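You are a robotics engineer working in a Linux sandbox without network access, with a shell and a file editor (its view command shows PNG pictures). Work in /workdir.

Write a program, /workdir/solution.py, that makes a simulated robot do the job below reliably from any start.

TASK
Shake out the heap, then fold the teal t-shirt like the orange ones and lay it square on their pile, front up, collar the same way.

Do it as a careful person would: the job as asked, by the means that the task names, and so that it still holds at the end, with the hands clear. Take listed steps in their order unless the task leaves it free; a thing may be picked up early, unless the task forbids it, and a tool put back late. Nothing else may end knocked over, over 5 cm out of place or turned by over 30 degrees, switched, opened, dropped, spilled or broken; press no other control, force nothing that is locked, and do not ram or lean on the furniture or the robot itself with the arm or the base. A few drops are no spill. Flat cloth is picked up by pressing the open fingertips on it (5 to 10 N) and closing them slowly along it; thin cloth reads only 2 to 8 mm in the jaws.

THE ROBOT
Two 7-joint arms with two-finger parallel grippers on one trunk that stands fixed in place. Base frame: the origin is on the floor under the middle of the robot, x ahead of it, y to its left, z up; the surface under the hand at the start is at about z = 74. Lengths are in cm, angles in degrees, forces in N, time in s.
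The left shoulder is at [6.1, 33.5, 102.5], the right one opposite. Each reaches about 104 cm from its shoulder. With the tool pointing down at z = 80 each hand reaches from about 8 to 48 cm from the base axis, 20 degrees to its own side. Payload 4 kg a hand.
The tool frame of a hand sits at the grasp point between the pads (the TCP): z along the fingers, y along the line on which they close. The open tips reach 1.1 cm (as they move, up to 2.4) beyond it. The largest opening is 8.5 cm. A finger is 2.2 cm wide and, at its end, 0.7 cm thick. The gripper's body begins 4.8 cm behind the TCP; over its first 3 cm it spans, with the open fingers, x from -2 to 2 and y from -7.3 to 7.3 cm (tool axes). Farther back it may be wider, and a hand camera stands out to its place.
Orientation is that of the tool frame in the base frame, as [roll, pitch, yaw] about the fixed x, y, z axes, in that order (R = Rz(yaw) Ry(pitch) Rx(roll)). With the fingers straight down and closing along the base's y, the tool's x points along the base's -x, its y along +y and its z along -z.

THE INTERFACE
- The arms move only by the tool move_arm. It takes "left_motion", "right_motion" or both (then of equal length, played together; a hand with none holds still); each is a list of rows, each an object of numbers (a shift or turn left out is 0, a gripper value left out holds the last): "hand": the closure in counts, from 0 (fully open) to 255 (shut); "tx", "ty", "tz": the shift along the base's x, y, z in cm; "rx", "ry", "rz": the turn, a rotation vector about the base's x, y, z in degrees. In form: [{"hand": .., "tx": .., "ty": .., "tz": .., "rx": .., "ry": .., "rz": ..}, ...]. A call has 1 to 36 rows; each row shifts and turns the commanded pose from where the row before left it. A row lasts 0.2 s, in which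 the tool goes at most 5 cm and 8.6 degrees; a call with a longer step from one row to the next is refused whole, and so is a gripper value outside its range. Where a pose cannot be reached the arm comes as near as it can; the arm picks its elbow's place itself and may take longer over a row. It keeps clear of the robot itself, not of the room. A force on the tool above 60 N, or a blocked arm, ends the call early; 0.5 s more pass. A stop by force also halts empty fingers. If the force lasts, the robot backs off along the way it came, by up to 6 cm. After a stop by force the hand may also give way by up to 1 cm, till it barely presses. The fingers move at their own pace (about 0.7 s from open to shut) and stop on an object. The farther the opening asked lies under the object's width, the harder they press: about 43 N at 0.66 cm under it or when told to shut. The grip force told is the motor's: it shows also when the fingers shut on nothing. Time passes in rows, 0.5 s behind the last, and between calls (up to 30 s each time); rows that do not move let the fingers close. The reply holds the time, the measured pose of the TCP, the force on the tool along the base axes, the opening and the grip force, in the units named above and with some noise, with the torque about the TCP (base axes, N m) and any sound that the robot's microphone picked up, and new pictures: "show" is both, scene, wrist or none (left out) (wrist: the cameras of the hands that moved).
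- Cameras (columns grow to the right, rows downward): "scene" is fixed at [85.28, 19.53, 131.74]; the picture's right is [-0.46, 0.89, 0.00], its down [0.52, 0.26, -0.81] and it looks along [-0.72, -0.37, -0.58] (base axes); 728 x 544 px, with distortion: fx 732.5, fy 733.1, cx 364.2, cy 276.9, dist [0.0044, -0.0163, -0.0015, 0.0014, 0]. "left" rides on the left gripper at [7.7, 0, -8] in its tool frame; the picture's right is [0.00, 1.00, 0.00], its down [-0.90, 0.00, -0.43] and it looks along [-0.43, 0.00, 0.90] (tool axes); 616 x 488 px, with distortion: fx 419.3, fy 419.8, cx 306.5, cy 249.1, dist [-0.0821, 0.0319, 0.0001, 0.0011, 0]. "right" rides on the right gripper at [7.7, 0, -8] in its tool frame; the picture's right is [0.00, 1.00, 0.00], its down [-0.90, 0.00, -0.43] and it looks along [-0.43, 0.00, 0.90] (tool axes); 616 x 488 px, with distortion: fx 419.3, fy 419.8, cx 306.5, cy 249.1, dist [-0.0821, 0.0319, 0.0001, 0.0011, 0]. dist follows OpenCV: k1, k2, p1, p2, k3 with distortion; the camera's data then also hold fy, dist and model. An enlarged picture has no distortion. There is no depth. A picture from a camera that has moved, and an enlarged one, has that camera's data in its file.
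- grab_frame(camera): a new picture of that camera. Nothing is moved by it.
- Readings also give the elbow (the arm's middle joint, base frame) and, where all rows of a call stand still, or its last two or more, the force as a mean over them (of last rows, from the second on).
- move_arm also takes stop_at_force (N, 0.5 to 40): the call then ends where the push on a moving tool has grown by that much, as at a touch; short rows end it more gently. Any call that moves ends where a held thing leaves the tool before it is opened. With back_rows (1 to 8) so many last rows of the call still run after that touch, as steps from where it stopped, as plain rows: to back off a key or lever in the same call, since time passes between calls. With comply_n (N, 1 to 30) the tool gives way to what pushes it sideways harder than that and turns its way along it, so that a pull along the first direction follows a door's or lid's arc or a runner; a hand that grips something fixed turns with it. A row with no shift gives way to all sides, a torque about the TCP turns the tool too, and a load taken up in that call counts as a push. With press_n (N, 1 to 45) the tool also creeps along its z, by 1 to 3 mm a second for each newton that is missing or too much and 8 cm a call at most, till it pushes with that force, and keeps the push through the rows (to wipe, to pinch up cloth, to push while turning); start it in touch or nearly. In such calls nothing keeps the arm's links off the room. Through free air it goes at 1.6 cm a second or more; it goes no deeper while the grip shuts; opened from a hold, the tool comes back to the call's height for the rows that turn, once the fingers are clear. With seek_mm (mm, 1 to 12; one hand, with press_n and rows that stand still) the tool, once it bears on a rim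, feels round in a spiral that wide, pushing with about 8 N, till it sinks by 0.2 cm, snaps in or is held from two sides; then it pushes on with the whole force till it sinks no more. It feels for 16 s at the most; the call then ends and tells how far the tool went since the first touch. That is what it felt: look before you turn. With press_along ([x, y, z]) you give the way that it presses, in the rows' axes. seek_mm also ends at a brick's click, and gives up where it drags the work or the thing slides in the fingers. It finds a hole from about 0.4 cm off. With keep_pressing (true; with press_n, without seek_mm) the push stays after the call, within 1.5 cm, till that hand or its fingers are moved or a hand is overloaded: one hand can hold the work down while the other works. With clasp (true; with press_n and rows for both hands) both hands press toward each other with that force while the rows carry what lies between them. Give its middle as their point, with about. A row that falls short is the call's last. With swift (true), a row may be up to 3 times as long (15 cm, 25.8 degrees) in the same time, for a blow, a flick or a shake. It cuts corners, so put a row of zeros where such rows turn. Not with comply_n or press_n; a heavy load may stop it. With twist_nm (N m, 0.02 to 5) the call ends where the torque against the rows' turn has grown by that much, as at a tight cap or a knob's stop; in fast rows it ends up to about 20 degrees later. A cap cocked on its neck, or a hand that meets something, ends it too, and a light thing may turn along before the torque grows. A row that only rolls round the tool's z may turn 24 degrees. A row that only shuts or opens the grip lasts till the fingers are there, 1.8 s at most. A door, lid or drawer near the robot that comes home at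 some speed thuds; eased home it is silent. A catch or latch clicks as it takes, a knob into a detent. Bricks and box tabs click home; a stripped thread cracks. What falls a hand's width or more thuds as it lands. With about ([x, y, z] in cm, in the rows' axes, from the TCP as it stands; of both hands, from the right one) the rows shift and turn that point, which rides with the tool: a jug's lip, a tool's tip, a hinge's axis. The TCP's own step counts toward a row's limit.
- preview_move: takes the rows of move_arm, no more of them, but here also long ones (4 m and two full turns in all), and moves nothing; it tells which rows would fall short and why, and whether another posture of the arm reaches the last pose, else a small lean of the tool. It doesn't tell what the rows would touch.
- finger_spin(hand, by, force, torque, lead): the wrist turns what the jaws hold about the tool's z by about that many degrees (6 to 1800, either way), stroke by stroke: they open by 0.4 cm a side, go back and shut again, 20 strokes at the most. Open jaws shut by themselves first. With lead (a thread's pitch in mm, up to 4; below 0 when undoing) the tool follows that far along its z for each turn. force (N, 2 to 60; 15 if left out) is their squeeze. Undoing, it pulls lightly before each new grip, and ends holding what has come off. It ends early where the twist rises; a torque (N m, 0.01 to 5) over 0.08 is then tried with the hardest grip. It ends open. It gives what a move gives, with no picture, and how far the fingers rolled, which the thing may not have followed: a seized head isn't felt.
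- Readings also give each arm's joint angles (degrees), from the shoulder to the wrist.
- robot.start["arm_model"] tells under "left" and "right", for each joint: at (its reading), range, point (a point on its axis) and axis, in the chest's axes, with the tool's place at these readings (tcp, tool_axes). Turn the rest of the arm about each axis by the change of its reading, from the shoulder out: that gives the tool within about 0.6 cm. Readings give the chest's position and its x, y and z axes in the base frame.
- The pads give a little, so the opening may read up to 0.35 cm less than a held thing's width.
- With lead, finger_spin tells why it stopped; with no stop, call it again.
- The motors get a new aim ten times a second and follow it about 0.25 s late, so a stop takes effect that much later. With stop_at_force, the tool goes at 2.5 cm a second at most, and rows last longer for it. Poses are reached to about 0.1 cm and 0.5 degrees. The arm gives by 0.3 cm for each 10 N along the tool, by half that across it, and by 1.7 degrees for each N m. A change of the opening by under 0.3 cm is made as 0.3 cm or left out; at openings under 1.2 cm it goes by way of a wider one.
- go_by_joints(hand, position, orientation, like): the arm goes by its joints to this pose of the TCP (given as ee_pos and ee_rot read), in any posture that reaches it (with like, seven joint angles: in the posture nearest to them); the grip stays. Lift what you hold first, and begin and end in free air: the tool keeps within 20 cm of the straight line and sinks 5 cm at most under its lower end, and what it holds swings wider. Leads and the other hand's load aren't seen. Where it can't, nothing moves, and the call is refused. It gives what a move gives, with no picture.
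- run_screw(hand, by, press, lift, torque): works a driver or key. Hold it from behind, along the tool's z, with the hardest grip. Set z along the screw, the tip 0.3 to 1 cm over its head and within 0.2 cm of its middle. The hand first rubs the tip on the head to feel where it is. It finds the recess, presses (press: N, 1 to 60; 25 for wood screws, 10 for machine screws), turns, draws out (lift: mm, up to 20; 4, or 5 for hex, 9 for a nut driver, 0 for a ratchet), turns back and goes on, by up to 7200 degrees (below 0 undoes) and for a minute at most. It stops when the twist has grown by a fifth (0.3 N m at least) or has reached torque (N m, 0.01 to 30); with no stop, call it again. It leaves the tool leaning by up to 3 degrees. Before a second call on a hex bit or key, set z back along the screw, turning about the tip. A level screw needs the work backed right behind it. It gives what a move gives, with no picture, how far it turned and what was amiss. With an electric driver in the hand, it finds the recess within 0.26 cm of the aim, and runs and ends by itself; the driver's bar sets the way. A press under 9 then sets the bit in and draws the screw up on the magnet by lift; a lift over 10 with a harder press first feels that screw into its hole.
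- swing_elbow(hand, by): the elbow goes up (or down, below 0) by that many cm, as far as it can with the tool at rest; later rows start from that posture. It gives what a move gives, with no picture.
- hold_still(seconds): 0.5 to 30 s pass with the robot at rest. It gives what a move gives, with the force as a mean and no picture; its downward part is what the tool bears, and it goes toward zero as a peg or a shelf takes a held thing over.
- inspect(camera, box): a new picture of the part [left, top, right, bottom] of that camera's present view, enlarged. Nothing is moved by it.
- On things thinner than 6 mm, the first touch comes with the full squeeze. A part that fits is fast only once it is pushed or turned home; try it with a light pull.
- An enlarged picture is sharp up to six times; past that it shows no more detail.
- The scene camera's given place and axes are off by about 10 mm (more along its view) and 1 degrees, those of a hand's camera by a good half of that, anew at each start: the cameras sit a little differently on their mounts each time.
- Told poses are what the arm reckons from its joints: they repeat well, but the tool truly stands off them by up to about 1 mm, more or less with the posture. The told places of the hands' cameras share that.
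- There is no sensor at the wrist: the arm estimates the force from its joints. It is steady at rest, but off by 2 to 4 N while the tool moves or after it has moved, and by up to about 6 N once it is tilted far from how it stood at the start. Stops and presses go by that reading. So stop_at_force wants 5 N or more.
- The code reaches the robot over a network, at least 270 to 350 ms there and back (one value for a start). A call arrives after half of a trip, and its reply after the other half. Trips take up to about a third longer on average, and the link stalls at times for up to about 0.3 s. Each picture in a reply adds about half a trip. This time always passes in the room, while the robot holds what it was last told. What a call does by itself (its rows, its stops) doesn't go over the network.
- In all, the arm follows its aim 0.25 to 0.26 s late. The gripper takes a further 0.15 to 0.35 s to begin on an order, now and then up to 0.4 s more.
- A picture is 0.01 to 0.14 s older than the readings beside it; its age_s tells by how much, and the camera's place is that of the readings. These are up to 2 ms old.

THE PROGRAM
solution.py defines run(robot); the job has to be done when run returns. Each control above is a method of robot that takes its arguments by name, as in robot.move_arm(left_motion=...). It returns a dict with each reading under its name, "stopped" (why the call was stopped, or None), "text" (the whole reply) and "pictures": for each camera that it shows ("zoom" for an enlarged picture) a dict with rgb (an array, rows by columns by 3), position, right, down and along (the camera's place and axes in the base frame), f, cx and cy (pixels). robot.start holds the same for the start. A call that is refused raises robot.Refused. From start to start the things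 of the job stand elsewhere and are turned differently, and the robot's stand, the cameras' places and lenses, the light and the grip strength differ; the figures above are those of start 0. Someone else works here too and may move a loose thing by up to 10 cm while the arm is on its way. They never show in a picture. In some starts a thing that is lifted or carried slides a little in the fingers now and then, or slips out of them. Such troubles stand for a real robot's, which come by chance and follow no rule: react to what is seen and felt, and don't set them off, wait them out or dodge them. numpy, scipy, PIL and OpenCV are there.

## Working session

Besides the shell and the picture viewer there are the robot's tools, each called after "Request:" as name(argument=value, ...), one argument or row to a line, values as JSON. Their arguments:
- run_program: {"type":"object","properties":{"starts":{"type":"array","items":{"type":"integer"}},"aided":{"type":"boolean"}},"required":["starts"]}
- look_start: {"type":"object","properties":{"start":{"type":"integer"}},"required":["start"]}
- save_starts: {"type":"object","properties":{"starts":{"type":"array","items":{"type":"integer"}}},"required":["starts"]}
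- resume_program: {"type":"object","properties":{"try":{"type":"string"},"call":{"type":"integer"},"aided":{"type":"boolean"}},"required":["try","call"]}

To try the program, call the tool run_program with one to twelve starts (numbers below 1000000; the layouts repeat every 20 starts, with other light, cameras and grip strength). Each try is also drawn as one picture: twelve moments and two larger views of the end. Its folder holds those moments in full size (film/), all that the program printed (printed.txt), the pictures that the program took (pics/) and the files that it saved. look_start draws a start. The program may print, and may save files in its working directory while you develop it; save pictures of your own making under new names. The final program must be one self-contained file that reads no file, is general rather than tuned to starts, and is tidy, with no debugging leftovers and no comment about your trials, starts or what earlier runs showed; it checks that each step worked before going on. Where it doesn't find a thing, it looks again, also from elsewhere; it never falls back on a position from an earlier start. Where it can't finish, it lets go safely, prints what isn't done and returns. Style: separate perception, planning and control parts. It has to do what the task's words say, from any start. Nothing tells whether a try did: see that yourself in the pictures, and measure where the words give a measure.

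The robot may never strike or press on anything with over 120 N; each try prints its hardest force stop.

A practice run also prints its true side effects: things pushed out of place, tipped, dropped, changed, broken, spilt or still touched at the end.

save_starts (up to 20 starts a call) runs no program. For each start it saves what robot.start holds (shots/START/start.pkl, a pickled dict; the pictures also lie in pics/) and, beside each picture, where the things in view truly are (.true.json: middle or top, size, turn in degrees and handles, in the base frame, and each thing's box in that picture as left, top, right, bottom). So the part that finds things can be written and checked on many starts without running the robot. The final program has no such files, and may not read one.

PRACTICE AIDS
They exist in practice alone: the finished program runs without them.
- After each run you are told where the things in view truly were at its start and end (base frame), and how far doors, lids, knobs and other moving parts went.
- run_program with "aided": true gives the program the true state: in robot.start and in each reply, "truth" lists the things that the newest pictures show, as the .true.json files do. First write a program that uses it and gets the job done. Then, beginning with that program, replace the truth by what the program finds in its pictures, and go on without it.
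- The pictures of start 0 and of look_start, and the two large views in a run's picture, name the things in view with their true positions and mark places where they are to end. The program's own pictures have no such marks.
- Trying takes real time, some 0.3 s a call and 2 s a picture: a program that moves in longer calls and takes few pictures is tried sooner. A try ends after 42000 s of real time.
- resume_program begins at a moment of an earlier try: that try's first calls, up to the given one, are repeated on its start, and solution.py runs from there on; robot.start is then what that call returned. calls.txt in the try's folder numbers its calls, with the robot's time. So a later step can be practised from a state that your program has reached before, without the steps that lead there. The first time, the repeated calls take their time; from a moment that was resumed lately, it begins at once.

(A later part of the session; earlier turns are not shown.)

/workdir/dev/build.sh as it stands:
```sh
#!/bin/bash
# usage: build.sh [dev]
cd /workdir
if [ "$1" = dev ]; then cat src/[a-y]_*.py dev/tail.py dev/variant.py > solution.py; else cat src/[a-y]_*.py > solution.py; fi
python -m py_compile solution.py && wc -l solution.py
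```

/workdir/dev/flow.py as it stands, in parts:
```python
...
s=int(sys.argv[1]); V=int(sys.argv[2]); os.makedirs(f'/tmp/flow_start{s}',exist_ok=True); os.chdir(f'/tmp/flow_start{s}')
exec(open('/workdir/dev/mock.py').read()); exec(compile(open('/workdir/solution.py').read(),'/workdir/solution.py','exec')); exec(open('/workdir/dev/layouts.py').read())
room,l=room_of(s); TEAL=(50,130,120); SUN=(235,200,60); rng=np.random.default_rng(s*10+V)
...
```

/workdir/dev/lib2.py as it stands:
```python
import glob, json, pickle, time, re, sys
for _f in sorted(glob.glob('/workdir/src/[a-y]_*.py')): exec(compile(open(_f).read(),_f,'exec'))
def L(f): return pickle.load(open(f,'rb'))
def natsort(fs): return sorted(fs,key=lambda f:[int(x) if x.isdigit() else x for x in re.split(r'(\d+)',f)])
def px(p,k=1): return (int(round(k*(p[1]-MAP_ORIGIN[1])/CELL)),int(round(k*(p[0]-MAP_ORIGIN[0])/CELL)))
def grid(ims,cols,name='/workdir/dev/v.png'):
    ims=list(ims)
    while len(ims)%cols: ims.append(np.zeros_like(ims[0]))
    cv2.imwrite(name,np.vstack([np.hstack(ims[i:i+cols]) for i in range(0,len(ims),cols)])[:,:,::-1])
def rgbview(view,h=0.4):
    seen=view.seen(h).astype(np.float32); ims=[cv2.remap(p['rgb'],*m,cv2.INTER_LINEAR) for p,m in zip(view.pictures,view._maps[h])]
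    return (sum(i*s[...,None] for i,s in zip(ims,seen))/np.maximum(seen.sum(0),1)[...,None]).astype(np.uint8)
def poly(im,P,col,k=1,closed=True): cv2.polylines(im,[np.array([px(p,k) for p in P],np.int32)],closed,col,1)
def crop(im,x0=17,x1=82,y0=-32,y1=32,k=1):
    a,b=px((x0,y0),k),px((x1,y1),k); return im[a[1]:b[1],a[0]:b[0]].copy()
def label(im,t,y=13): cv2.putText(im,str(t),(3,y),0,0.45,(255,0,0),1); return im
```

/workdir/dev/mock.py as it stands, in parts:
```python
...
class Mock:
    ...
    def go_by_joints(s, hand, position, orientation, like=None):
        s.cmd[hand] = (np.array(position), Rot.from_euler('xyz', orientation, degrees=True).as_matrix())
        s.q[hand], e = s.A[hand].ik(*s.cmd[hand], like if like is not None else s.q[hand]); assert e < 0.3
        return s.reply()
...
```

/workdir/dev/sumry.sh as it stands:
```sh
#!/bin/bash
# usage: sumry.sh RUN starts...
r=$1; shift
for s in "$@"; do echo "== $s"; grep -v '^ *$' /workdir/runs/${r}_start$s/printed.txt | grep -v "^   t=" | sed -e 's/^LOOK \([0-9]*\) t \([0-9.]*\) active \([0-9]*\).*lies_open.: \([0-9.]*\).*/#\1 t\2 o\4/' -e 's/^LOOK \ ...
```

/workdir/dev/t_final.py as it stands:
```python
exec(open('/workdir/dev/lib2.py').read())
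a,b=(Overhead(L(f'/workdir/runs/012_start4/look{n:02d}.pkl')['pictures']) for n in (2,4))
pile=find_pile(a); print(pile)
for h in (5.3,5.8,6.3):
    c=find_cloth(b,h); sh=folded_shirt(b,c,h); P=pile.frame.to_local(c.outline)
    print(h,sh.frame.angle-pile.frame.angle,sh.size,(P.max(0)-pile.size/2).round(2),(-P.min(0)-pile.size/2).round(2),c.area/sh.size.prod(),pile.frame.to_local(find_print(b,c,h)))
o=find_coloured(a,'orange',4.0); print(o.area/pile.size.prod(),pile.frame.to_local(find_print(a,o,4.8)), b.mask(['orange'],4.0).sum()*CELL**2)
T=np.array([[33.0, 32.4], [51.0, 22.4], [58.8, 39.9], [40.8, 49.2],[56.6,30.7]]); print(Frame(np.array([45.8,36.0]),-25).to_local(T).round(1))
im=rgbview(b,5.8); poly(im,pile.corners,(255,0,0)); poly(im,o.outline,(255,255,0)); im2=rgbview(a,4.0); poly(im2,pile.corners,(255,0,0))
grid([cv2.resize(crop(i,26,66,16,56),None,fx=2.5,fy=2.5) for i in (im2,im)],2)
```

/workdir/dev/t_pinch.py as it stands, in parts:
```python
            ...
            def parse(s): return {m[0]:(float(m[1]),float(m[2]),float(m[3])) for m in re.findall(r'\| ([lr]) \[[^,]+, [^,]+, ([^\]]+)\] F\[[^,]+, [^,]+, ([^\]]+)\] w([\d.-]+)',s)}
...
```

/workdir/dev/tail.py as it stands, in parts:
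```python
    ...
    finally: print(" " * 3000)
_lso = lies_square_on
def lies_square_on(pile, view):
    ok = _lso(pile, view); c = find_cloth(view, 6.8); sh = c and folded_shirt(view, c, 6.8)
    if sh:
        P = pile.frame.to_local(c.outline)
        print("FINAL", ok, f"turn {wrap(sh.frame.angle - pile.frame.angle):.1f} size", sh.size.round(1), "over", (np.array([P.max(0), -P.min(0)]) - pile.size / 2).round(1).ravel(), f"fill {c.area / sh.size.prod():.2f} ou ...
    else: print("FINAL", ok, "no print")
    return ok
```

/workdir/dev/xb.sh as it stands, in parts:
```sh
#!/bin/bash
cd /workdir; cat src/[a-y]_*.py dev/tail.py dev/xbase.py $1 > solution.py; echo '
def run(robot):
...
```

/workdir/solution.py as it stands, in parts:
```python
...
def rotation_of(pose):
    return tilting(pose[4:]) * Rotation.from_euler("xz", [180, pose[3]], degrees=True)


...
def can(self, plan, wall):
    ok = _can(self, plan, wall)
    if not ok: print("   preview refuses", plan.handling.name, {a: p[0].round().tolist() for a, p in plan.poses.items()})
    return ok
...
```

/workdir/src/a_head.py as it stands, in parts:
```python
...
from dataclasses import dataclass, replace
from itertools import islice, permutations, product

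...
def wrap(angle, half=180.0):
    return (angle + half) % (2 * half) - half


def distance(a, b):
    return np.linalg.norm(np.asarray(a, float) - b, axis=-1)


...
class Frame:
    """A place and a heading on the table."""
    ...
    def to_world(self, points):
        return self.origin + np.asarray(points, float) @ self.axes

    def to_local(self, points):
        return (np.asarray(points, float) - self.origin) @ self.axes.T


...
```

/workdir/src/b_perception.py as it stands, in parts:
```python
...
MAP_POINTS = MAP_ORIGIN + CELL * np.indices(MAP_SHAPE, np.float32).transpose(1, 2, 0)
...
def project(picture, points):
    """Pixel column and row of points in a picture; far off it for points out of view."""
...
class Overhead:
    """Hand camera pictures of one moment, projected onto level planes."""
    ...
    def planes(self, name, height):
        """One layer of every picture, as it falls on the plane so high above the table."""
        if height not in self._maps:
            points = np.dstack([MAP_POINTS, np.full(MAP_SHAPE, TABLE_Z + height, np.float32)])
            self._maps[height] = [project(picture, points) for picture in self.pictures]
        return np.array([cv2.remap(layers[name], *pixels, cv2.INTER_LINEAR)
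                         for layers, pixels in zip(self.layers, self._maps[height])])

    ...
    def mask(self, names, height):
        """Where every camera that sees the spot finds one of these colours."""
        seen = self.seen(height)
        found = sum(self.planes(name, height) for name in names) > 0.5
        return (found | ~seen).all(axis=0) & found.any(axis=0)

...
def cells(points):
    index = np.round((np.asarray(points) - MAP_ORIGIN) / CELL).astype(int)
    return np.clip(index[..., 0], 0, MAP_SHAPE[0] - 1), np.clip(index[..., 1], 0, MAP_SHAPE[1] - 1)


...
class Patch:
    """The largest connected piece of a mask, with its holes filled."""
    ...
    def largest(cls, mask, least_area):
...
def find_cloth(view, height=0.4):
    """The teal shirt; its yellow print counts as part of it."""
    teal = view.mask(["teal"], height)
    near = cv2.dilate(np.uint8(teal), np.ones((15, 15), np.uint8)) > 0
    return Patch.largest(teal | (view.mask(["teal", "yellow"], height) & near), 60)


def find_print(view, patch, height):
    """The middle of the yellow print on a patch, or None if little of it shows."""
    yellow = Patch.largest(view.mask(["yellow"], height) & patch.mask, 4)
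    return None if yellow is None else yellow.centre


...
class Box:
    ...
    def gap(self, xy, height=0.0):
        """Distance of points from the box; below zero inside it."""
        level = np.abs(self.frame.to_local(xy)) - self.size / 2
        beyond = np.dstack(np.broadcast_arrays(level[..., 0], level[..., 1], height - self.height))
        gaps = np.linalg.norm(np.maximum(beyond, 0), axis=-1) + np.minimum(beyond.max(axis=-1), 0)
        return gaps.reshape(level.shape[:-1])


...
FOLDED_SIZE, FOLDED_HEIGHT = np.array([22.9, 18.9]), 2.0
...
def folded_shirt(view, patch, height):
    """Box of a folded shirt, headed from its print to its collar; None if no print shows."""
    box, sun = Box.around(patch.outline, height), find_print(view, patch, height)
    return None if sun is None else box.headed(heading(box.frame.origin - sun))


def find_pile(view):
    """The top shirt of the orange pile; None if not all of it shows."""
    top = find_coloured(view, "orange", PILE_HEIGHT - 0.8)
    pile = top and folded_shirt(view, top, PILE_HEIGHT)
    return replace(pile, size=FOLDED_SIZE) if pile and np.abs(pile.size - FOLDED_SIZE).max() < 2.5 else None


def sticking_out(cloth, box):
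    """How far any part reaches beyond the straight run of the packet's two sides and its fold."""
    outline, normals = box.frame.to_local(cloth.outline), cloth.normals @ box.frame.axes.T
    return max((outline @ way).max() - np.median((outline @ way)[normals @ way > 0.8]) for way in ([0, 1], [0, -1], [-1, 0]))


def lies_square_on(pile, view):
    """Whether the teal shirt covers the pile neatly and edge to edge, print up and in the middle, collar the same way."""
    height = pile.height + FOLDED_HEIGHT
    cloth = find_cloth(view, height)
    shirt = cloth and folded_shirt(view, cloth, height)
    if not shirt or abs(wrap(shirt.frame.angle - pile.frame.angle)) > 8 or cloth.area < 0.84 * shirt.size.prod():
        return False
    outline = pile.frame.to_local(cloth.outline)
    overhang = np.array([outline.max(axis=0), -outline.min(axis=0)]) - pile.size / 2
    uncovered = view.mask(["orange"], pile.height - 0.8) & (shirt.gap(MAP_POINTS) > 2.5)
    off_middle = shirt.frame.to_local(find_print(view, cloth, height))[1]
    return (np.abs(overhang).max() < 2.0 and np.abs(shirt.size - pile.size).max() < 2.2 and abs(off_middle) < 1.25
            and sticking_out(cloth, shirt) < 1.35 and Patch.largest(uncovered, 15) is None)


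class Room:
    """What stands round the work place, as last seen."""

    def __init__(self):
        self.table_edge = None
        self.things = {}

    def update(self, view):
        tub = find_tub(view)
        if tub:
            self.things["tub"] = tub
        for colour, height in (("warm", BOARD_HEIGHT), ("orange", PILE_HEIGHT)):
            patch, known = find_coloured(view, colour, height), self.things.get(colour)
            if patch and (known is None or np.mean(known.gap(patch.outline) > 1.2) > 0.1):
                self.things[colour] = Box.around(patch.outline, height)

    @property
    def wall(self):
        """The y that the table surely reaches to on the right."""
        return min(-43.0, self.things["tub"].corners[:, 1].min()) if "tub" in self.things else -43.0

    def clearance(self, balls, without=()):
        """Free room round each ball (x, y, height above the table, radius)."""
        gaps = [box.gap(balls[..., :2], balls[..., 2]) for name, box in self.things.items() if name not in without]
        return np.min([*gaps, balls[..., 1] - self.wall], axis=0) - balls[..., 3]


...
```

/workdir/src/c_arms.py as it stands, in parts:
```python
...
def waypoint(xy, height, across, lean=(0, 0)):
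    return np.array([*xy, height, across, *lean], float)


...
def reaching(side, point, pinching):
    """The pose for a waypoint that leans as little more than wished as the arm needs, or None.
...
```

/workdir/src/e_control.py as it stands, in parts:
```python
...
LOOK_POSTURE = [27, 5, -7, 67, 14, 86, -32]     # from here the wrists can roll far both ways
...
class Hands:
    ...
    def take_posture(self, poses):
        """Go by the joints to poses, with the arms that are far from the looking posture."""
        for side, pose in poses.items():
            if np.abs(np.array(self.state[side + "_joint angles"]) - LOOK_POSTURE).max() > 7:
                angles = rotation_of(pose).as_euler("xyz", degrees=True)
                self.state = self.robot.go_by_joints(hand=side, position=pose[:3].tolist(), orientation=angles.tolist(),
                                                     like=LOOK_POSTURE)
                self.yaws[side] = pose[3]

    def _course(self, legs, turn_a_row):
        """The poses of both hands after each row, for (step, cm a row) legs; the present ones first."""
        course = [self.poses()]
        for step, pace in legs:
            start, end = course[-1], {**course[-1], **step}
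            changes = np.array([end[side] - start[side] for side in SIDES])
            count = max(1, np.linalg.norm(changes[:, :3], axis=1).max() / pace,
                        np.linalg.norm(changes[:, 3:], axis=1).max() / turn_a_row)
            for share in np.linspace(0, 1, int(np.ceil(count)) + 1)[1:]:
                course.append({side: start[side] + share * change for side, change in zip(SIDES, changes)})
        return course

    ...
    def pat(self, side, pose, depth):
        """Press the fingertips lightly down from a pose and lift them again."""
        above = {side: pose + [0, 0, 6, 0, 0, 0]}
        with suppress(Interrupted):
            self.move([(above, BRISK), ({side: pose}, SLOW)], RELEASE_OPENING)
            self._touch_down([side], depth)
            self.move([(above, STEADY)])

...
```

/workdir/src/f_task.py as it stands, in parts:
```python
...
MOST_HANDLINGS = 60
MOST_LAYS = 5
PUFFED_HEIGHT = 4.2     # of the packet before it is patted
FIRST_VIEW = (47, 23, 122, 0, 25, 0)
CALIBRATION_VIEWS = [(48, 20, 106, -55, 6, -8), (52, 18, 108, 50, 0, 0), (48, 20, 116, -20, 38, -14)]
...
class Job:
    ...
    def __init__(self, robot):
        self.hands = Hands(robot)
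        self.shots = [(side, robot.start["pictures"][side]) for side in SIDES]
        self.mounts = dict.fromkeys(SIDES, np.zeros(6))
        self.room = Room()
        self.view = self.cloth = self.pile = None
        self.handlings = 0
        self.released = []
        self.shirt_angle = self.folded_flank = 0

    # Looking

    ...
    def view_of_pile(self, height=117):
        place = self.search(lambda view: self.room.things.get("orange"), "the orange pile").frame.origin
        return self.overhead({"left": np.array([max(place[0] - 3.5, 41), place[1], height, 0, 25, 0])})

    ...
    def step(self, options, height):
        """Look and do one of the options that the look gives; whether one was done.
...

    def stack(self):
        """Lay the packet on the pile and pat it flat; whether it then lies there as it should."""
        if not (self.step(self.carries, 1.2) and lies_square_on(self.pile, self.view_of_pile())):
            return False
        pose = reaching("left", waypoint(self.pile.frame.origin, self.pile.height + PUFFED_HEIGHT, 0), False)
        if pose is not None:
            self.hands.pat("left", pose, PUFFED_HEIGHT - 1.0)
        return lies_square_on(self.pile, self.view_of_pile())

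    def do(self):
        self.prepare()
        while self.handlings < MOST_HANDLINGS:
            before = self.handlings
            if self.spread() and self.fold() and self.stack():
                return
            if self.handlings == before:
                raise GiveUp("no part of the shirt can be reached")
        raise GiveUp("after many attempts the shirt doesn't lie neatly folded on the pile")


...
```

View /workdir/dev/v.png

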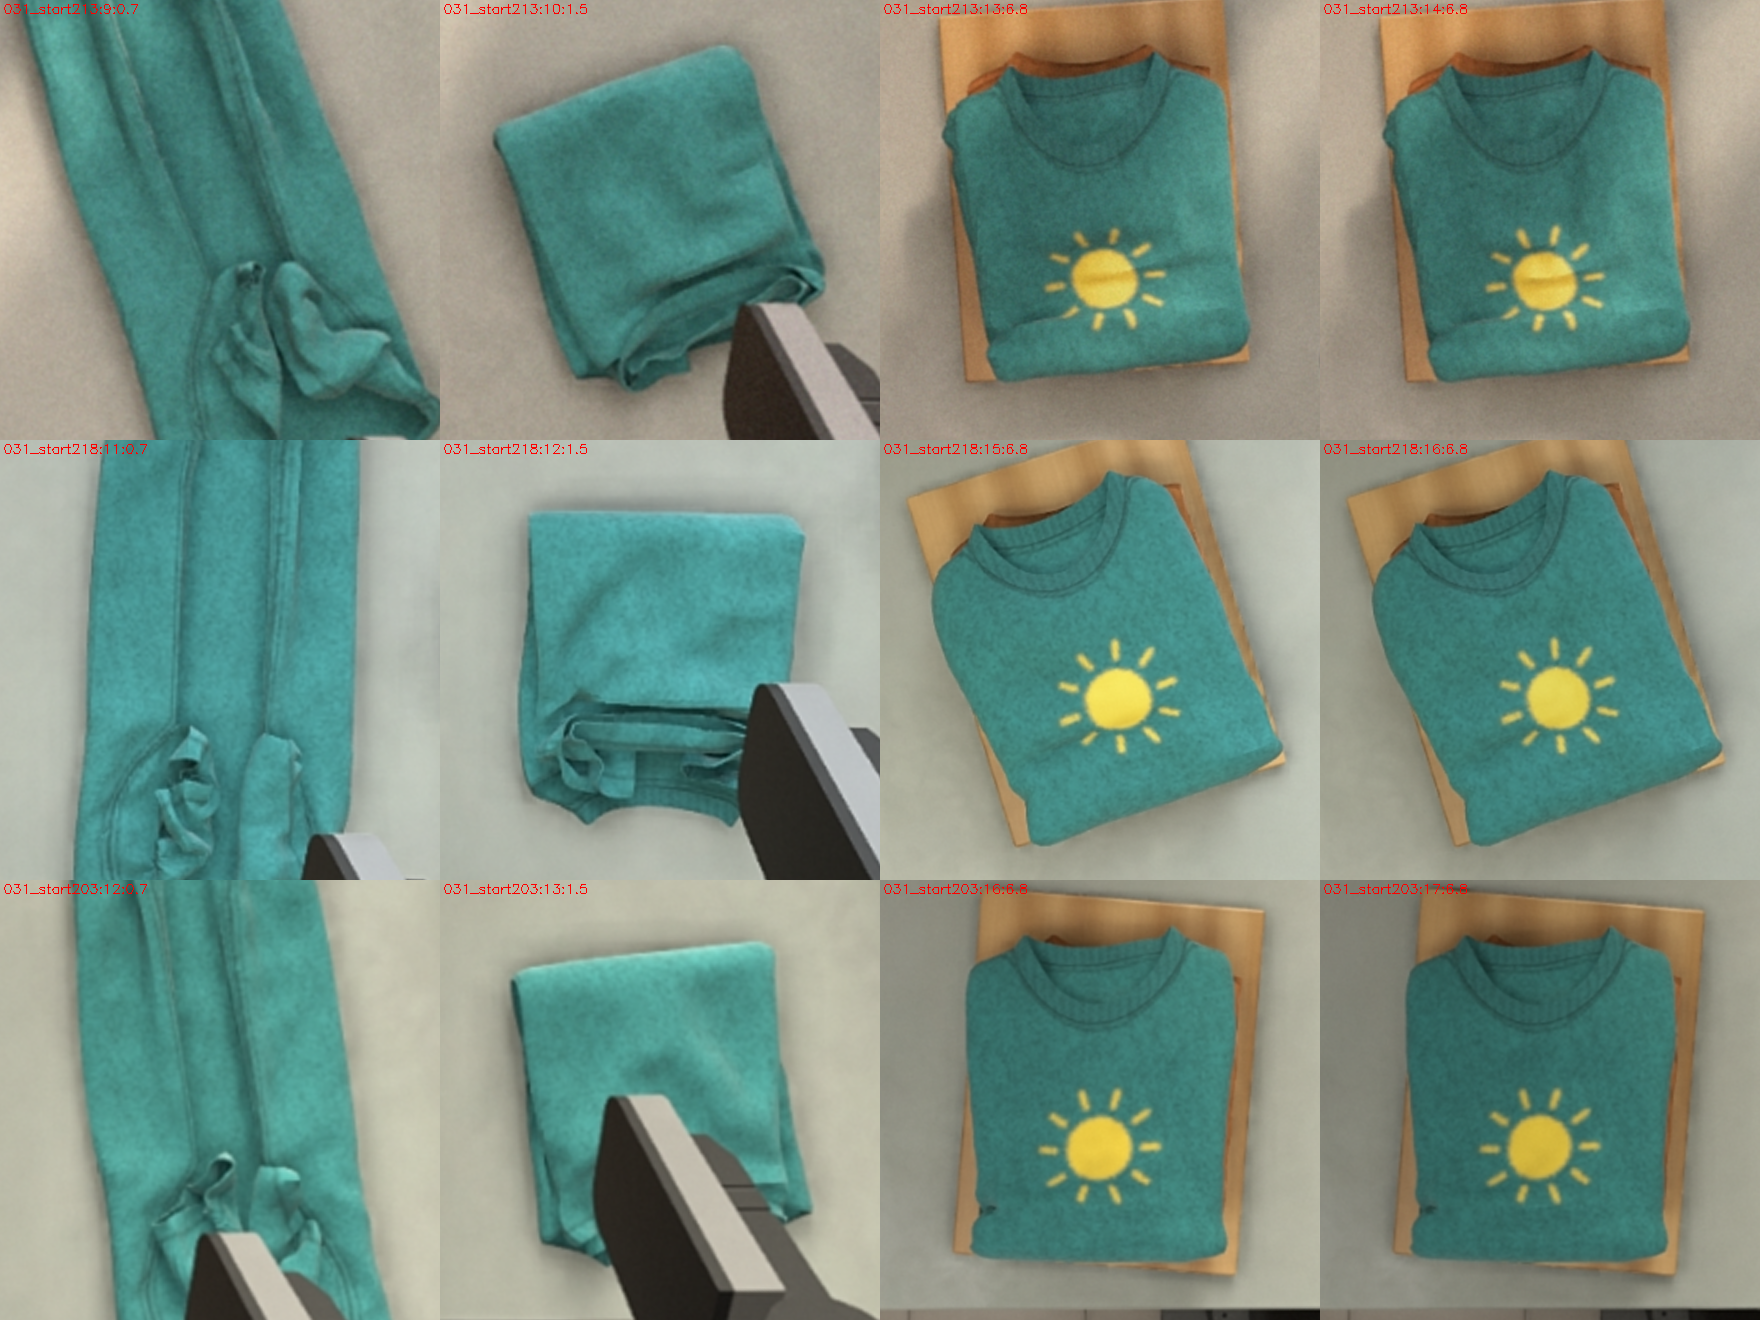

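```bash
cd /workdir && cat > dev/t_crease.py <<'EOF'
exec(open('/workdir/dev/lib2.py').read())
ims=[]
for run in natsort(glob.glob('/workdir/runs/02[14]_*')+glob.glob('/workdir/runs/031_*')) if len(sys.argv)<2 else ['/workdir/runs/'+a for a in sys.argv[1:]]:
    f=natsort(glob.glob(run+'/look*.pkl'))[-1]; d=L(f)
    if len(d['pictures'])!=1: continue
    v=Overhead(d['pictures']); h=6.8; c=find_cloth(v,h); sh=c and folded_shirt(v,c,h)
    if not sh: continue
    shade=v.planes('shade',h)[0]; teal=cv2.erode(np.uint8(v.mask(['teal'],h)&(v.planes('yellow',h)[0]<0.01)),np.ones((5,5),np.uint8)).astype(np.float32)
    loc=sh.frame.to_local(MAP_POINTS); teal*=(sh.gap(MAP_POINTS)<-1.2)&(loc[...,0]<sh.size[0]/2-8.5)&(distance(MAP_POINTS,find_print(v,c,h))>4.6)
    bl=lambda s:cv2.GaussianBlur(shade*teal,(0,0),s)/(cv2.GaussianBlur(teal,(0,0),s)+1e-6)
    band=(bl(1.5)-bl(6))*teal
    G=sh.frame.to_world(np.dstack([-(np.indices((260,220))[0]-130)*0.1,-(np.indices((260,220))[1]-110)*0.1]))
    p=d['pictures'][0]; im=cv2.remap(p['rgb'],*project(p,np.dstack([G,np.full((260,220),74+h)])),cv2.INTER_CUBIC)
    b=np.uint8(np.clip(128+band[cells(G)]*900,0,255))
    vals=np.abs(band[teal>0]); t=f"{run[-3:]} {np.sqrt(np.mean(vals**2)):.3f} {np.percentile(vals,98):.3f}"; print(t)
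    ims.append(label(np.vstack([im,np.dstack([b]*3)[90:]]),t))
grid(ims,7 if len(ims)>8 else len(ims))
EOF
python dev/t_crease.py | tr '\n' '|'
```

```text
106 0.010 0.024|110 0.012 0.027|111 0.024 0.059|112 0.015 0.036|114 0.019 0.048|100 0.028 0.095|101 0.013 0.030|109 0.035 0.094|115 0.016 0.038|116 0.021 0.052|117 0.013 0.035|119 0.016 0.037|201 0.012 0.029|202 0.014 0.033|203 0.016 0.035|204 0.010 0.024|205 0.020 0.048|207 0.017 0.040|213 0.031 0.079|218 0.017 0.041|
```

View /workdir/dev/v.png

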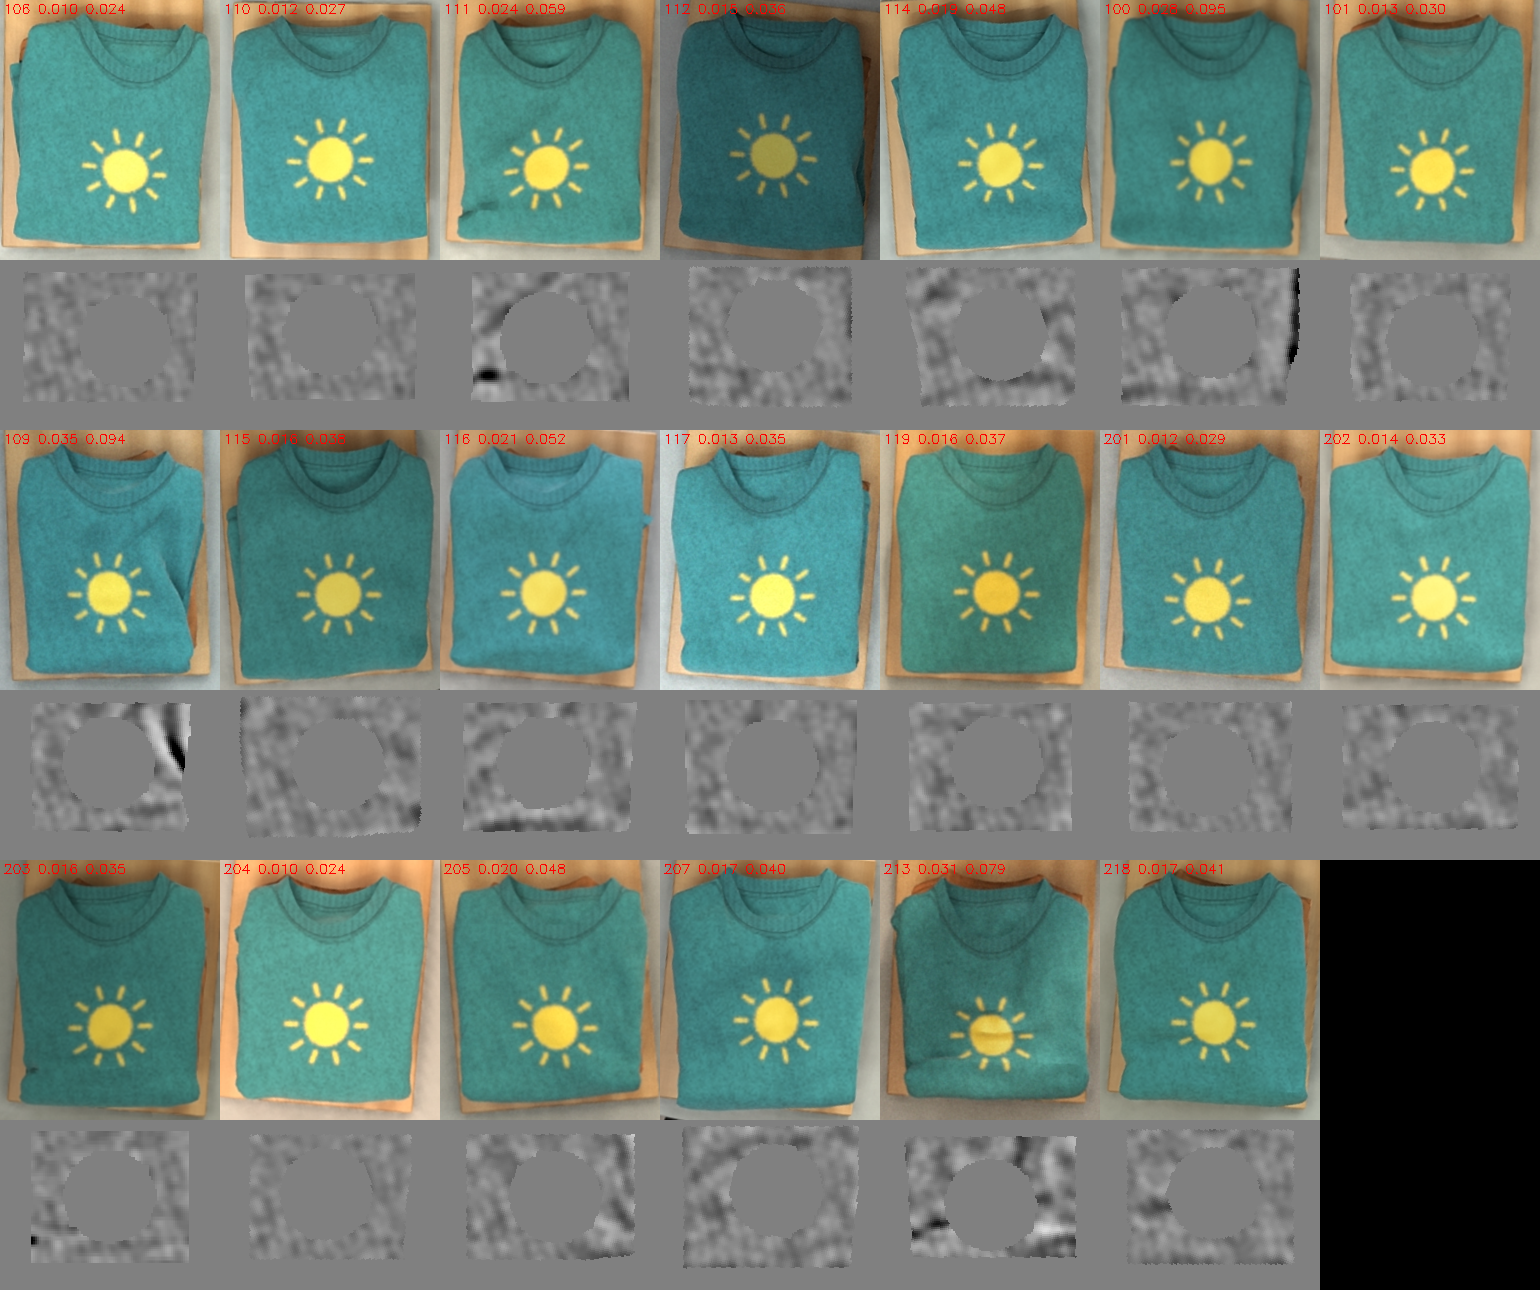

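```bash
cd /workdir && cat > dev/t_true.py <<'EOF'
exec(open('/workdir/dev/lib2.py').read())
A=[]
for run in natsort(glob.glob('/workdir/runs/02[4]_*')+glob.glob('/workdir/runs/031_*')) if len(sys.argv)<2 else ['/workdir/runs/'+a for a in sys.argv[1:]]:
    d=L(natsort(glob.glob(run+'/look*.pkl'))[-1])
    if len(d['pictures'])!=1: continue
    t=[t for t in d['truth'] if 'teal' in t['name']][0]; o=max([t for t in d['truth'] if 'orange' in t['name']],key=lambda t:t['centre'][2])
    F=Frame(np.array(o['centre'][:2]),o['yaw']+90); C=F.to_local(np.array(t['corners'])[:,:2]); n=F.to_local(t['neck'][:2]); m=F.to_local(t['centre'][:2])
    v=Overhead(d['pictures']); h=6.8; c=find_cloth(v,h); sh=folded_shirt(v,c,h)
    shade=v.planes('shade',h)[0]; plain=np.float32((sh.gap(MAP_POINTS)<-1.2)&(sh.frame.to_local(MAP_POINTS)[...,0]<2.5)&(distance(MAP_POINTS,find_print(v,c,h))>4.6)&(cv2.erode(np.uint8(c.mask),np.ones((5,5),np.uint8))>0))
    bl=lambda s:cv2.GaussianBlur(shade*plain,(0,0),s)/(cv2.GaussianBlur(plain,(0,0),s)+1e-6)
    cr=[np.std((bl(a)-bl(b))[plain>0]) for a,b in ((1.5,6),(2,6),(2.5,8),(3,8))]
    fold=np.sort(C[:,0])[:2]; A.append([*m,*n,fold.mean(),C[:,1].max(),C[:,1].min()])
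    print(run[-3:],'mid',m.round(1),'neck',n.round(1),'fold corners',fold.round(1),'sides',C[:,1].max().round(1),C[:,1].min().round(1),'crease',np.round(cr,3), o.get('size'))
print(np.mean(A,0).round(2),np.std(A,0).round(2))
EOF
python dev/t_true.py
```

```text
100 mid [-1.3  0.3] neck [10.9  0.2] fold corners [-11.1 -10.5] sides 9.6 -8.7 crease [0.028 0.024 0.026 0.023] [18.9, 22.9, 2.1]
101 mid [-1.5  0.1] neck [ 9.6 -0.5] fold corners [-11.2 -10.7] sides 9.5 -8.5 crease [0.013 0.01  0.011 0.009] [18.9, 22.9, 2.1]
109 mid [-1.5  0.4] neck [ 9.9 -0.7] fold corners [-11.7 -10.9] sides 8.6 -9.7 crease [0.035 0.03  0.03  0.026] [18.9, 22.9, 2.1]
115 mid [-1.   0.2] neck [10.9 -1.9] fold corners [-10.8 -10.5] sides 9.7 -10.7 crease [0.016 0.013 0.015 0.013] [18.9, 22.9, 2.1]
116 mid [-1.   0.4] neck [10.1  1.3] fold corners [-10.8 -10.2] sides 9.2 -8.8 crease [0.021 0.018 0.019 0.017] [18.9, 22.9, 2.1]
117 mid [-0.8  0.6] neck [10.8  1.6] fold corners [-10.9 -10.4] sides 10.9 -8.0 crease [0.013 0.011 0.011 0.01 ] [18.9, 22.9, 2.1]
119 mid [-0.6  0.3] neck [11.1  0.1] fold corners [-10.7 -10.1] sides 8.9 -8.3 crease [0.016 0.013 0.016 0.015] [18.9, 22.9, 2.1]
201 mid [-1.   0.1] neck [10.6  0.8] fold corners [-10.7 -10.3] sides 9.7 -9.2 crease [0.012 0.01  0.01  0.009] [18.9, 22.9, 2.1]
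202 mid [-1.2  0.2] neck [10.  -0.9] fold corners [-10.9 -10.9] sides 9.8 -9.4 crease [0.014 0.012 0.013 0.012] [18.9, 22.9, 2.1]
203 mid [-1.5  0.8] neck [10.4  1.5] fold corners [-11.3 -10.4] sides 10.4 -8.5 crease [0.016 0.012 0.012 0.011] [18.9, 22.9, 2.1]
204 mid [-1.6  0. ] neck [ 9.2 -0.3] fold corners [-11.7 -10.6] sides 8.7 -9.0 crease [0.01  0.008 0.007 0.006] [18.9, 22.9, 2.1]
205 mid [-1.2  0.4] neck [ 9.4 -1.8] fold corners [-11.1 -10. ] sides 9.8 -9.8 crease [0.019 0.016 0.018 0.016] [18.9, 22.9, 2.1]
207 mid [-0.8 -0. ] neck [11.4 -0.3] fold corners [-11.6 -10.1] sides 10.2 -9.5 crease [0.017 0.014 0.015 0.014] [18.9, 22.9, 2.1]
213 mid [-2.1 -0. ] neck [9.2 0.4] fold corners [-11.3 -10.9] sides 10.2 -9.1 crease [0.031 0.027 0.032 0.028] [18.9, 22.9, 2.1]
218 mid [-2.5  0.5] neck [9.4 0.9] fold corners [-12.  -11.9] sides 10.3 -9.0 crease [0.017 0.014 0.016 0.015] [18.9, 22.9, 2.1]
[ -1.31   0.29  10.2    0.03 -10.88   9.69  -9.07] [0.48 0.24 0.72 1.05 0.38 0.64 0.65]
```

```bash
cd /workdir && python - <<'EOF'
f='src/b_perception.py'; s=open(f).read()
old=s[s.index('def lies_square_on(pile, view):'):s.index('class Room:')]
new='''def creasing(view, cloth, box, sun):
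    """How much the shade varies over short distances on the plain cloth below a packet's collar."""
    plain = (box.gap(MAP_POINTS) < -1.2) & (box.frame.to_local(MAP_POINTS)[..., 0] < 2.5) & (distance(MAP_POINTS, sun) > 4.6)
    weight = plain * cv2.erode(np.float32(cloth.mask), np.ones((5, 5), np.uint8))
    shade = view.planes("shade", box.height)[0] * weight
    fine, coarse = (cv2.GaussianBlur(shade, (0, 0), blur) / (cv2.GaussianBlur(weight, (0, 0), blur) + 1e-6) for blur in (2, 6))
    return np.std((fine - coarse)[weight > 0])


def lies_neatly_on(pile, view, most_creasing=np.inf):
    """Whether the teal shirt covers the pile smoothly and edge to edge, print up and in the middle, collar the same way."""
    height = pile.height + FOLDED_HEIGHT
    cloth = find_cloth(view, height)
    shirt = cloth and folded_shirt(view, cloth, height)
    if not shirt or abs(wrap(shirt.frame.angle - pile.frame.angle)) > 8 or cloth.area < 0.84 * shirt.size.prod():
        return False
    outline, sun = pile.frame.to_local(cloth.outline), find_print(view, cloth, height)
    overhang = np.array([outline.max(axis=0), -outline.min(axis=0)]) - pile.size / 2
    uncovered = view.mask(["orange"], pile.height - 0.8) & (shirt.gap(MAP_POINTS) > 2.5)
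    return (np.abs(overhang).max() < 2.1 and np.abs(shirt.size - pile.size).max() < 2.2 and Patch.largest(uncovered, 15) is None
            and abs(shirt.frame.to_local(sun)[1]) < 1.25 and sticking_out(cloth, shirt) < 1.35
            and creasing(view, cloth, shirt, sun) < most_creasing)


'''
s=s.replace(old,new); open(f,'w').write(s)
f='src/f_task.py'; s=open(f).read()
old=s[s.index('    def stack(self):'):s.index('    def do(self):')]
new='''    def stack(self):
        """Lay the packet on the pile and pat it flat; whether it then lies there as it should.

        Shadows can look like creases, so more creasing is let through each time.
        """
        if not (self.step(self.carries, 1.2) and lies_neatly_on(self.pile, self.view_of_pile())):
            return False
        pose = reaching("left", waypoint(self.pile.frame.origin, self.pile.height + PUFFED_HEIGHT, 0), False)
        if pose is not None:
            self.hands.pat("left", pose, PUFFED_HEIGHT - 1.0)
        return lies_neatly_on(self.pile, self.view_of_pile(), next(self.most_creasing))

'''
s=s.replace(old,new).replace("        self.shirt_angle = self.folded_flank = 0\n","        self.shirt_angle = self.folded_flank = 0\n        self.most_creasing = count(0.022, 0.006)\n")
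open(f,'w').write(s)
f='src/a_head.py'; s=open(f).read(); s=s.replace("from itertools import islice,","from itertools import count, islice,"); open(f,'w').write(s)
f='src/e_control.py'; s=open(f).read()
s=s.replace('''            count = max(1, np.linalg.norm(changes[:, :3], axis=1).max() / pace,
                        np.linalg.norm(changes[:, 3:], axis=1).max() / turn_a_row)
            for share in np.linspace(0, 1, int(np.ceil(count)) + 1)[1:]:''','''            rows = max(1, np.linalg.norm(changes[:, :3], axis=1).max() / pace,
                       np.linalg.norm(changes[:, 3:], axis=1).max() / turn_a_row)
            for share in np.linspace(0, 1, int(np.ceil(rows)) + 1)[1:]:''')
open(f,'w').write(s)
f='dev/tail.py'; s=open(f).read()
s=s.replace("_lso = lies_square_on\ndef lies_square_on(pile, view):\n    ok = _lso(pile, view)","_lso = lies_neatly_on\ndef lies_neatly_on(pile, view, *a):\n    ok = _lso(pile, view, *a)").replace('out {sticking_out(c, sh):.1f}")','out {sticking_out(c, sh):.1f} crease {creasing(view, c, sh, find_print(view, c, 6.8)):.3f}")')
open(f,'w').write(s)
EOF
grep -n "lies_square_on" src/* dev/*.py | cut -c1-140; sed -i 's/lies_square_on/lies_neatly_on/g' dev/flow.py dev/mock.py dev/t_final.py 2>/dev/null; grep -n "lies_neatly_on" dev/flow.py dev/mock.py
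cat > dev/t_fin2.py <<'EOF'
exec(open('/workdir/dev/lib2.py').read())
for run in natsort(glob.glob('/workdir/runs/02[14]_*')+glob.glob('/workdir/runs/031_*')):
    fs=natsort(glob.glob(run+'/look*.pkl')); d=L(fs[-1])
    if len(d['pictures'])!=1: continue
    pile=next(p for p in (find_pile(Overhead(L(f)['pictures'])) for f in fs[::-1] if len(L(f)['pictures'])==1) if p)
    v=Overhead(d['pictures']); c=find_cloth(v,6.8); sh=folded_shirt(v,c,6.8)
    print(run[-3:],lies_neatly_on(pile,v),lies_neatly_on(pile,v,0.022),round(creasing(v,c,sh,find_print(v,c,6.8)),3),end=' | ')
EOF
python dev/t_fin2.py
```

```text
106 False False 0.008 | 110 True True 0.009 | 111 True True 0.02 | 112 True True 0.012 | 114 True True 0.017 | 100 True False 0.024 | 101 True True 0.01 | 109 True False 0.03 | 115 True True 0.013 | 116 True True 0.018 | 117 True True 0.011 | 119 True True 0.013 | 201 True True 0.01 | 202 True True 0.012 | 203 True True 0.012 | 204 True True 0.008 | 205 True True 0.016 | 207 True True 0.014 | 213 True False 0.027 | 218 True True 0.014 | 
```

```bash
cd /workdir && dev/sumry.sh 031 203 204 205 207 213 218 201 | grep -v "^#[0-9]* t[0-9.]* o[0-9.]* *$" | cut -c1-140 | grep -B1 "open_lays False"; cat dev/looks.py
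```

```text
#4 t104.5 o0.52    fit sc85 at [ 47.1 -28. ] a140.7 body 0.27 extra 5 up False DO lay open ok
#5 t134.6 o0.75    fit sc123 at [ 50.7 -26. ] a102.7 body 0.71 extra 9 up False STEP open_lays False DO shake out ok
--
#3 t73.8 o0.31 DO stretch ok
#4 t108.3 o0.41    fit sc62 at [ 37.1 -18.6] a116.9 body 0.28 extra 6 up False STEP open_lays False DO shake out ok
--
#15 t368.7 o0.31 DO stretch ok
#16 t400.2 o0.43    fit sc65 at [ 25.2 -26.1] a95.6 body 0.26 extra 19 up False STEP open_lays False DO shake out ok
--
#3 t77.8 o0.4 DO stretch ok
#4 t108.5 o0.6    fit sc95 at [22.3  5.7] a-32.4 body 0.62 extra 6 up False STEP open_lays False DO shake out ok
#5 t139.1 o0.51 DO stretch ok
#6 t168.3 o0.47    fit sc68 at [52.2 -8.1] a146.7 body 0.15 extra 57 up False STEP open_lays False DO shake out ok
--
#4 t106.9 o0.48    fit sc83 at [ 40.7 -19.1] a127.8 body 0.34 extra 25 up False DO lay open ok
#5 t138.6 o0.43    fit sc60 at [20.4  6.3] a6.8 body 0.37 extra 58 up False STEP open_lays False DO shake out ok
--
#3 t73.7 o0.4 DO stretch ok
#4 t105.1 o0.61    fit sc83 at [10.7 -6.7] a-8.3 body 0.45 extra 6 up False STEP open_lays False DO shake out ok
--
#3 t74.4 o0.27 DO stretch ok
#4 t104.9 o0.59    fit sc86 at [20.7  7.4] a-16.3 body 0.48 extra 10 up True STEP open_lays False DO shake out ok
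#5 t141.3 o0.42 DO stretch ok
#6 t171.2 o0.44    fit sc94 at [33.4 15.4] a-129.9 body 0.37 extra 24 up False STEP open_lays False DO shake out ok
--
#14 t328.1 o0.32 DO stretch ok
#15 t357.7 o0.55    fit sc83 at [ 22.2 -18.9] a38.2 body 0.50 extra 10 up False STEP open_lays False DO shake out ok
"""usage: looks.py RUN start[:first-last] ... : overhead of each look with the plan that followed it"""
exec(open('/workdir/dev/lib2.py').read())
run=sys.argv[1]; ims=[]; K=float(__import__('os').environ.get('K',0.8)); COLS=int(__import__('os').environ.get('C',5))
for a in sys.argv[2:]:
    s,_,r=a.partition(':'); fs=natsort(glob.glob(f'/workdir/runs/{run}_start{s}/look*.pkl')); D=[L(f) for f in fs]
    lo,hi=(int(x) for x in r.split('-')) if r else (2,99)
    for i,d in enumerate(D):
        if not lo<=i+1<=hi: continue
        im=rgbview(Overhead(d['pictures']))
        nx=D[i+1]['plan'] if i+1<len(D) else None
        if nx:
            for side,p in nx[1].items():
                u=direction(p[0,3]+90)*2.1; poly(im,[p[0,:2]-u,p[0,:2]+u],(255,0,255) if side=='left' else (255,255,0),closed=False)
        if d['plan']:
            for side,p in d['plan'][1].items(): cv2.circle(im,px(p[-3,:2]),3,(255,255,255),1)
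        t=[t for t in d['truth'] or [] if 'teal' in t['name']]
        im=cv2.resize(crop(im,17,85,-36,36),None,fx=K,fy=K,interpolation=cv2.INTER_AREA)
        ims.append(label(im,f"s{s} #{i+1} {d['plan'][0] if d['plan'] else ''} {t[0].get('lies_open') if t else ''}"))
grid(ims,COLS)
```

```bash
cd /workdir && python - <<'EOF'
f='src/f_task.py'; s=open(f).read()
s=s.replace("self.most_creasing = count(0.022, 0.006)","self.most_creasing = MOST_CREASING")
s=s.replace("        return lies_neatly_on(self.pile, self.view_of_pile(), next(self.most_creasing))\n","        neat = lies_neatly_on(self.pile, self.view_of_pile(), self.most_creasing)\n        self.most_creasing *= 1.3\n        return neat\n")
s=s.replace("MOST_LAYS = 5\n","MOST_LAYS = 5\nMOST_CREASING = 0.022   # spread of the log brightness over a smooth packet\n")
open(f,'w').write(s)
f='src/a_head.py'; s=open(f).read(); s=s.replace("from itertools import count, islice,","from itertools import islice,"); open(f,'w').write(s)
f='src/e_control.py'; s=open(f).read()
old=s[s.index('                angles = rotation_of(pose).as_euler'):s.index('    def _course(')]
new='''                angles = rotation_of(pose).as_euler("xyz", degrees=True).tolist()
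                with suppress(self.robot.Refused):
                    self.state = self.robot.go_by_joints(hand=side, position=pose[:3].tolist(), orientation=angles, like=LOOK_POSTURE)
                    self.yaws[side] = pose[3]

'''
s=s.replace(old,new).replace('with the arms that are far from the looking posture."""','with the arms that are far from the looking posture and can."""')
open(f,'w').write(s)
EOF
dev/build.sh; python - <<'EOF'
import ast,re,collections
src=open('/workdir/solution.py').read(); t=ast.parse(src); words=collections.Counter(re.findall(r'[A-Za-z_]\w*',src))
names=set()
for n in ast.walk(t):
    if isinstance(n,(ast.FunctionDef,ast.ClassDef)): names.add(n.name)
    if isinstance(n,ast.Name) and isinstance(n.ctx,ast.Store): names.add(n.id)
    if isinstance(n,ast.alias): names.add(n.asname or n.name)
    if isinstance(n,ast.Attribute) and isinstance(n.ctx,ast.Store): names.add(n.attr)
print('once:',[n for n in names if words[n]<2])
for fn in ast.walk(t):
    if isinstance(fn,ast.FunctionDef):
        loads={n.id for n in ast.walk(fn) if isinstance(n,ast.Name) and isinstance(n.ctx,ast.Load)}
        st={n.id for n in ast.walk(fn) if isinstance(n,ast.Name) and isinstance(n.ctx,ast.Store)}|{a.arg for a in fn.args.args}
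        if st-loads-{'_','self','cls'}: print(fn.name,st-loads-{'_','self'})
print('long:',[(i+1,len(l)) for i,l in enumerate(src.split('\n')) if len(l)>125])
print([l for l in src.split('\n') if 'print(' in l and 'find_print' not in l], 'open(' in re.sub(r'lay_open\(','',src))
EOF
for s in 1 4 13; do python dev/flow.py $s 0 2>&1 | grep "SUMMARY\|SHORT\|Error\|Not done\|Traceback" | cut -c1-170; done
```

```text
1509 solution.py
once: []
long: [(346, 127), (411, 127), (425, 128), (769, 126), (1061, 130), (1068, 126), (1080, 127), (1142, 134), (1266, 127)]
['def footprint(outline, pinches):', '    return roomiest(room, footprint(SHIRT_OUTLINE, pinches), np.arange(-12, 21, 4.0))', '    return roomiest(room, footprint(outline, [(on_top_edge(15 * flank), 180) for flank in FLANKS]), (80, 90, 100))', '    place = roomiest(room, footprint(trail, [((0, 0), 180), ((length, 0), 0)]), (30, 40, 50))', '    place = roomiest(room, footprint(shape, [((0, half), 90), ((0, -half), -90), *later]), (-20, -10, 0, 10, 20))', '            print(f"{plan.handling.name}: {trouble}")', '        print(f"Not done: {reason}")'] False
SUMMARY 1 0 ['out', 'stretch', 'open@102', 'open@18', 'flank', 'flank', 'half', 'pile']
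SUMMARY 4 0 ['out', 'stretch', 'open@93 A11', 'open@7', 'flank', 'flank', 'half', 'pile']
SUMMARY 13 0 ['out', 'stretch', 'open@99', 'open@20 A12', 'flank', 'flank', 'half', 'pile']
```

```bash
cd /workdir && awk 'length>122{print FILENAME":"FNR": "$0}' src/*.py
```

```text
src/b_perception.py:258:         return Box(Frame(self.frame.origin, wrap(self.frame.angle + 90 * quarters)), np.roll(self.size, quarters), self.height)
src/b_perception.py:315:     return max((outline @ way).max() - np.median((outline @ way)[normals @ way > 0.8]) for way in ([0, 1], [0, -1], [-1, 0]))
src/b_perception.py:320:     plain = (box.gap(MAP_POINTS) < -1.2) & (box.frame.to_local(MAP_POINTS)[..., 0] < 2.5) & (distance(MAP_POINTS, sun) > 4.6)
src/b_perception.py:323:     fine, coarse = (cv2.GaussianBlur(shade, (0, 0), blur) / (cv2.GaussianBlur(weight, (0, 0), blur) + 1e-6) for blur in (2, 6))
src/b_perception.py:328:     """Whether the teal shirt covers the pile smoothly and edge to edge, print up and in the middle, collar the same way."""
src/b_perception.py:337:     return (np.abs(overhang).max() < 2.1 and np.abs(shirt.size - pile.size).max() < 2.2 and Patch.largest(uncovered, 15) is None
src/b_perception.py:519:         if edges is None or not 10.9 < reach < 15.9 or body < 0.88 or beside > 2 * HALF_WIDTH + 2 or self.cloth.area < 780:
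src/c_arms.py:104:     return distance(left[:, :, None], right[:, None]).min() > 2 * LIMB_RADIUS and right[..., 1].min() > wall + LIMB_RADIUS + 1
src/c_arms.py:206:         limbs.append(SHOULDERS[side] + np.array([*np.linspace(elbow, wrist, 6), wrist + 8 * fingers, wrist + 16 * fingers]))
src/d_handlings.py:150:     course = [(pinch[:2], 1.2), (hinge, top), (hinge + 0.6 * min(top, reach) * way, 0.8 * top), (hinge + reach * way, fold.level)]
src/d_handlings.py:157:     for (down, sideways), crease, fold, inside in zip(frame.to_local(edges), CREASES, (SLEEVE_FOLD, SEAM_FOLD), (inset, 0.0)):
src/d_handlings.py:169:             creases = strip.frame.to_world([[FOLDED_SIZE[0], strip.hem_offset / 2 + flank * half_spacing] for flank in FLANKS])
src/d_handlings.py:185:             tracks = lay_tracks(pinches, centre, wrap(pile.frame.angle + 180 - packet.frame.angle), way, profile, slack=0.0)
src/e_control.py:44:                     self.state = self.robot.go_by_joints(hand=side, position=pose[:3].tolist(), orientation=angles, like=LOOK_POSTURE)
src/e_control.py:64:             rows.append(dict(zip(("tx", "ty", "tz", "rx", "ry", "rz"), map(float, [*(end[side] - start[side])[:3], *turn]))))
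src/e_control.py:98:         limbs = [self.arms[side].limb(self.state[side + "_joint angles"], [step[side] for step in course]) for side in SIDES]
src/e_control.py:168:                 risen = {side: pose + [0, 0, max(0.0, TABLE_Z + 20 - pose[2]), 0, 0, 0] for side, pose in self.poses().items()}
```

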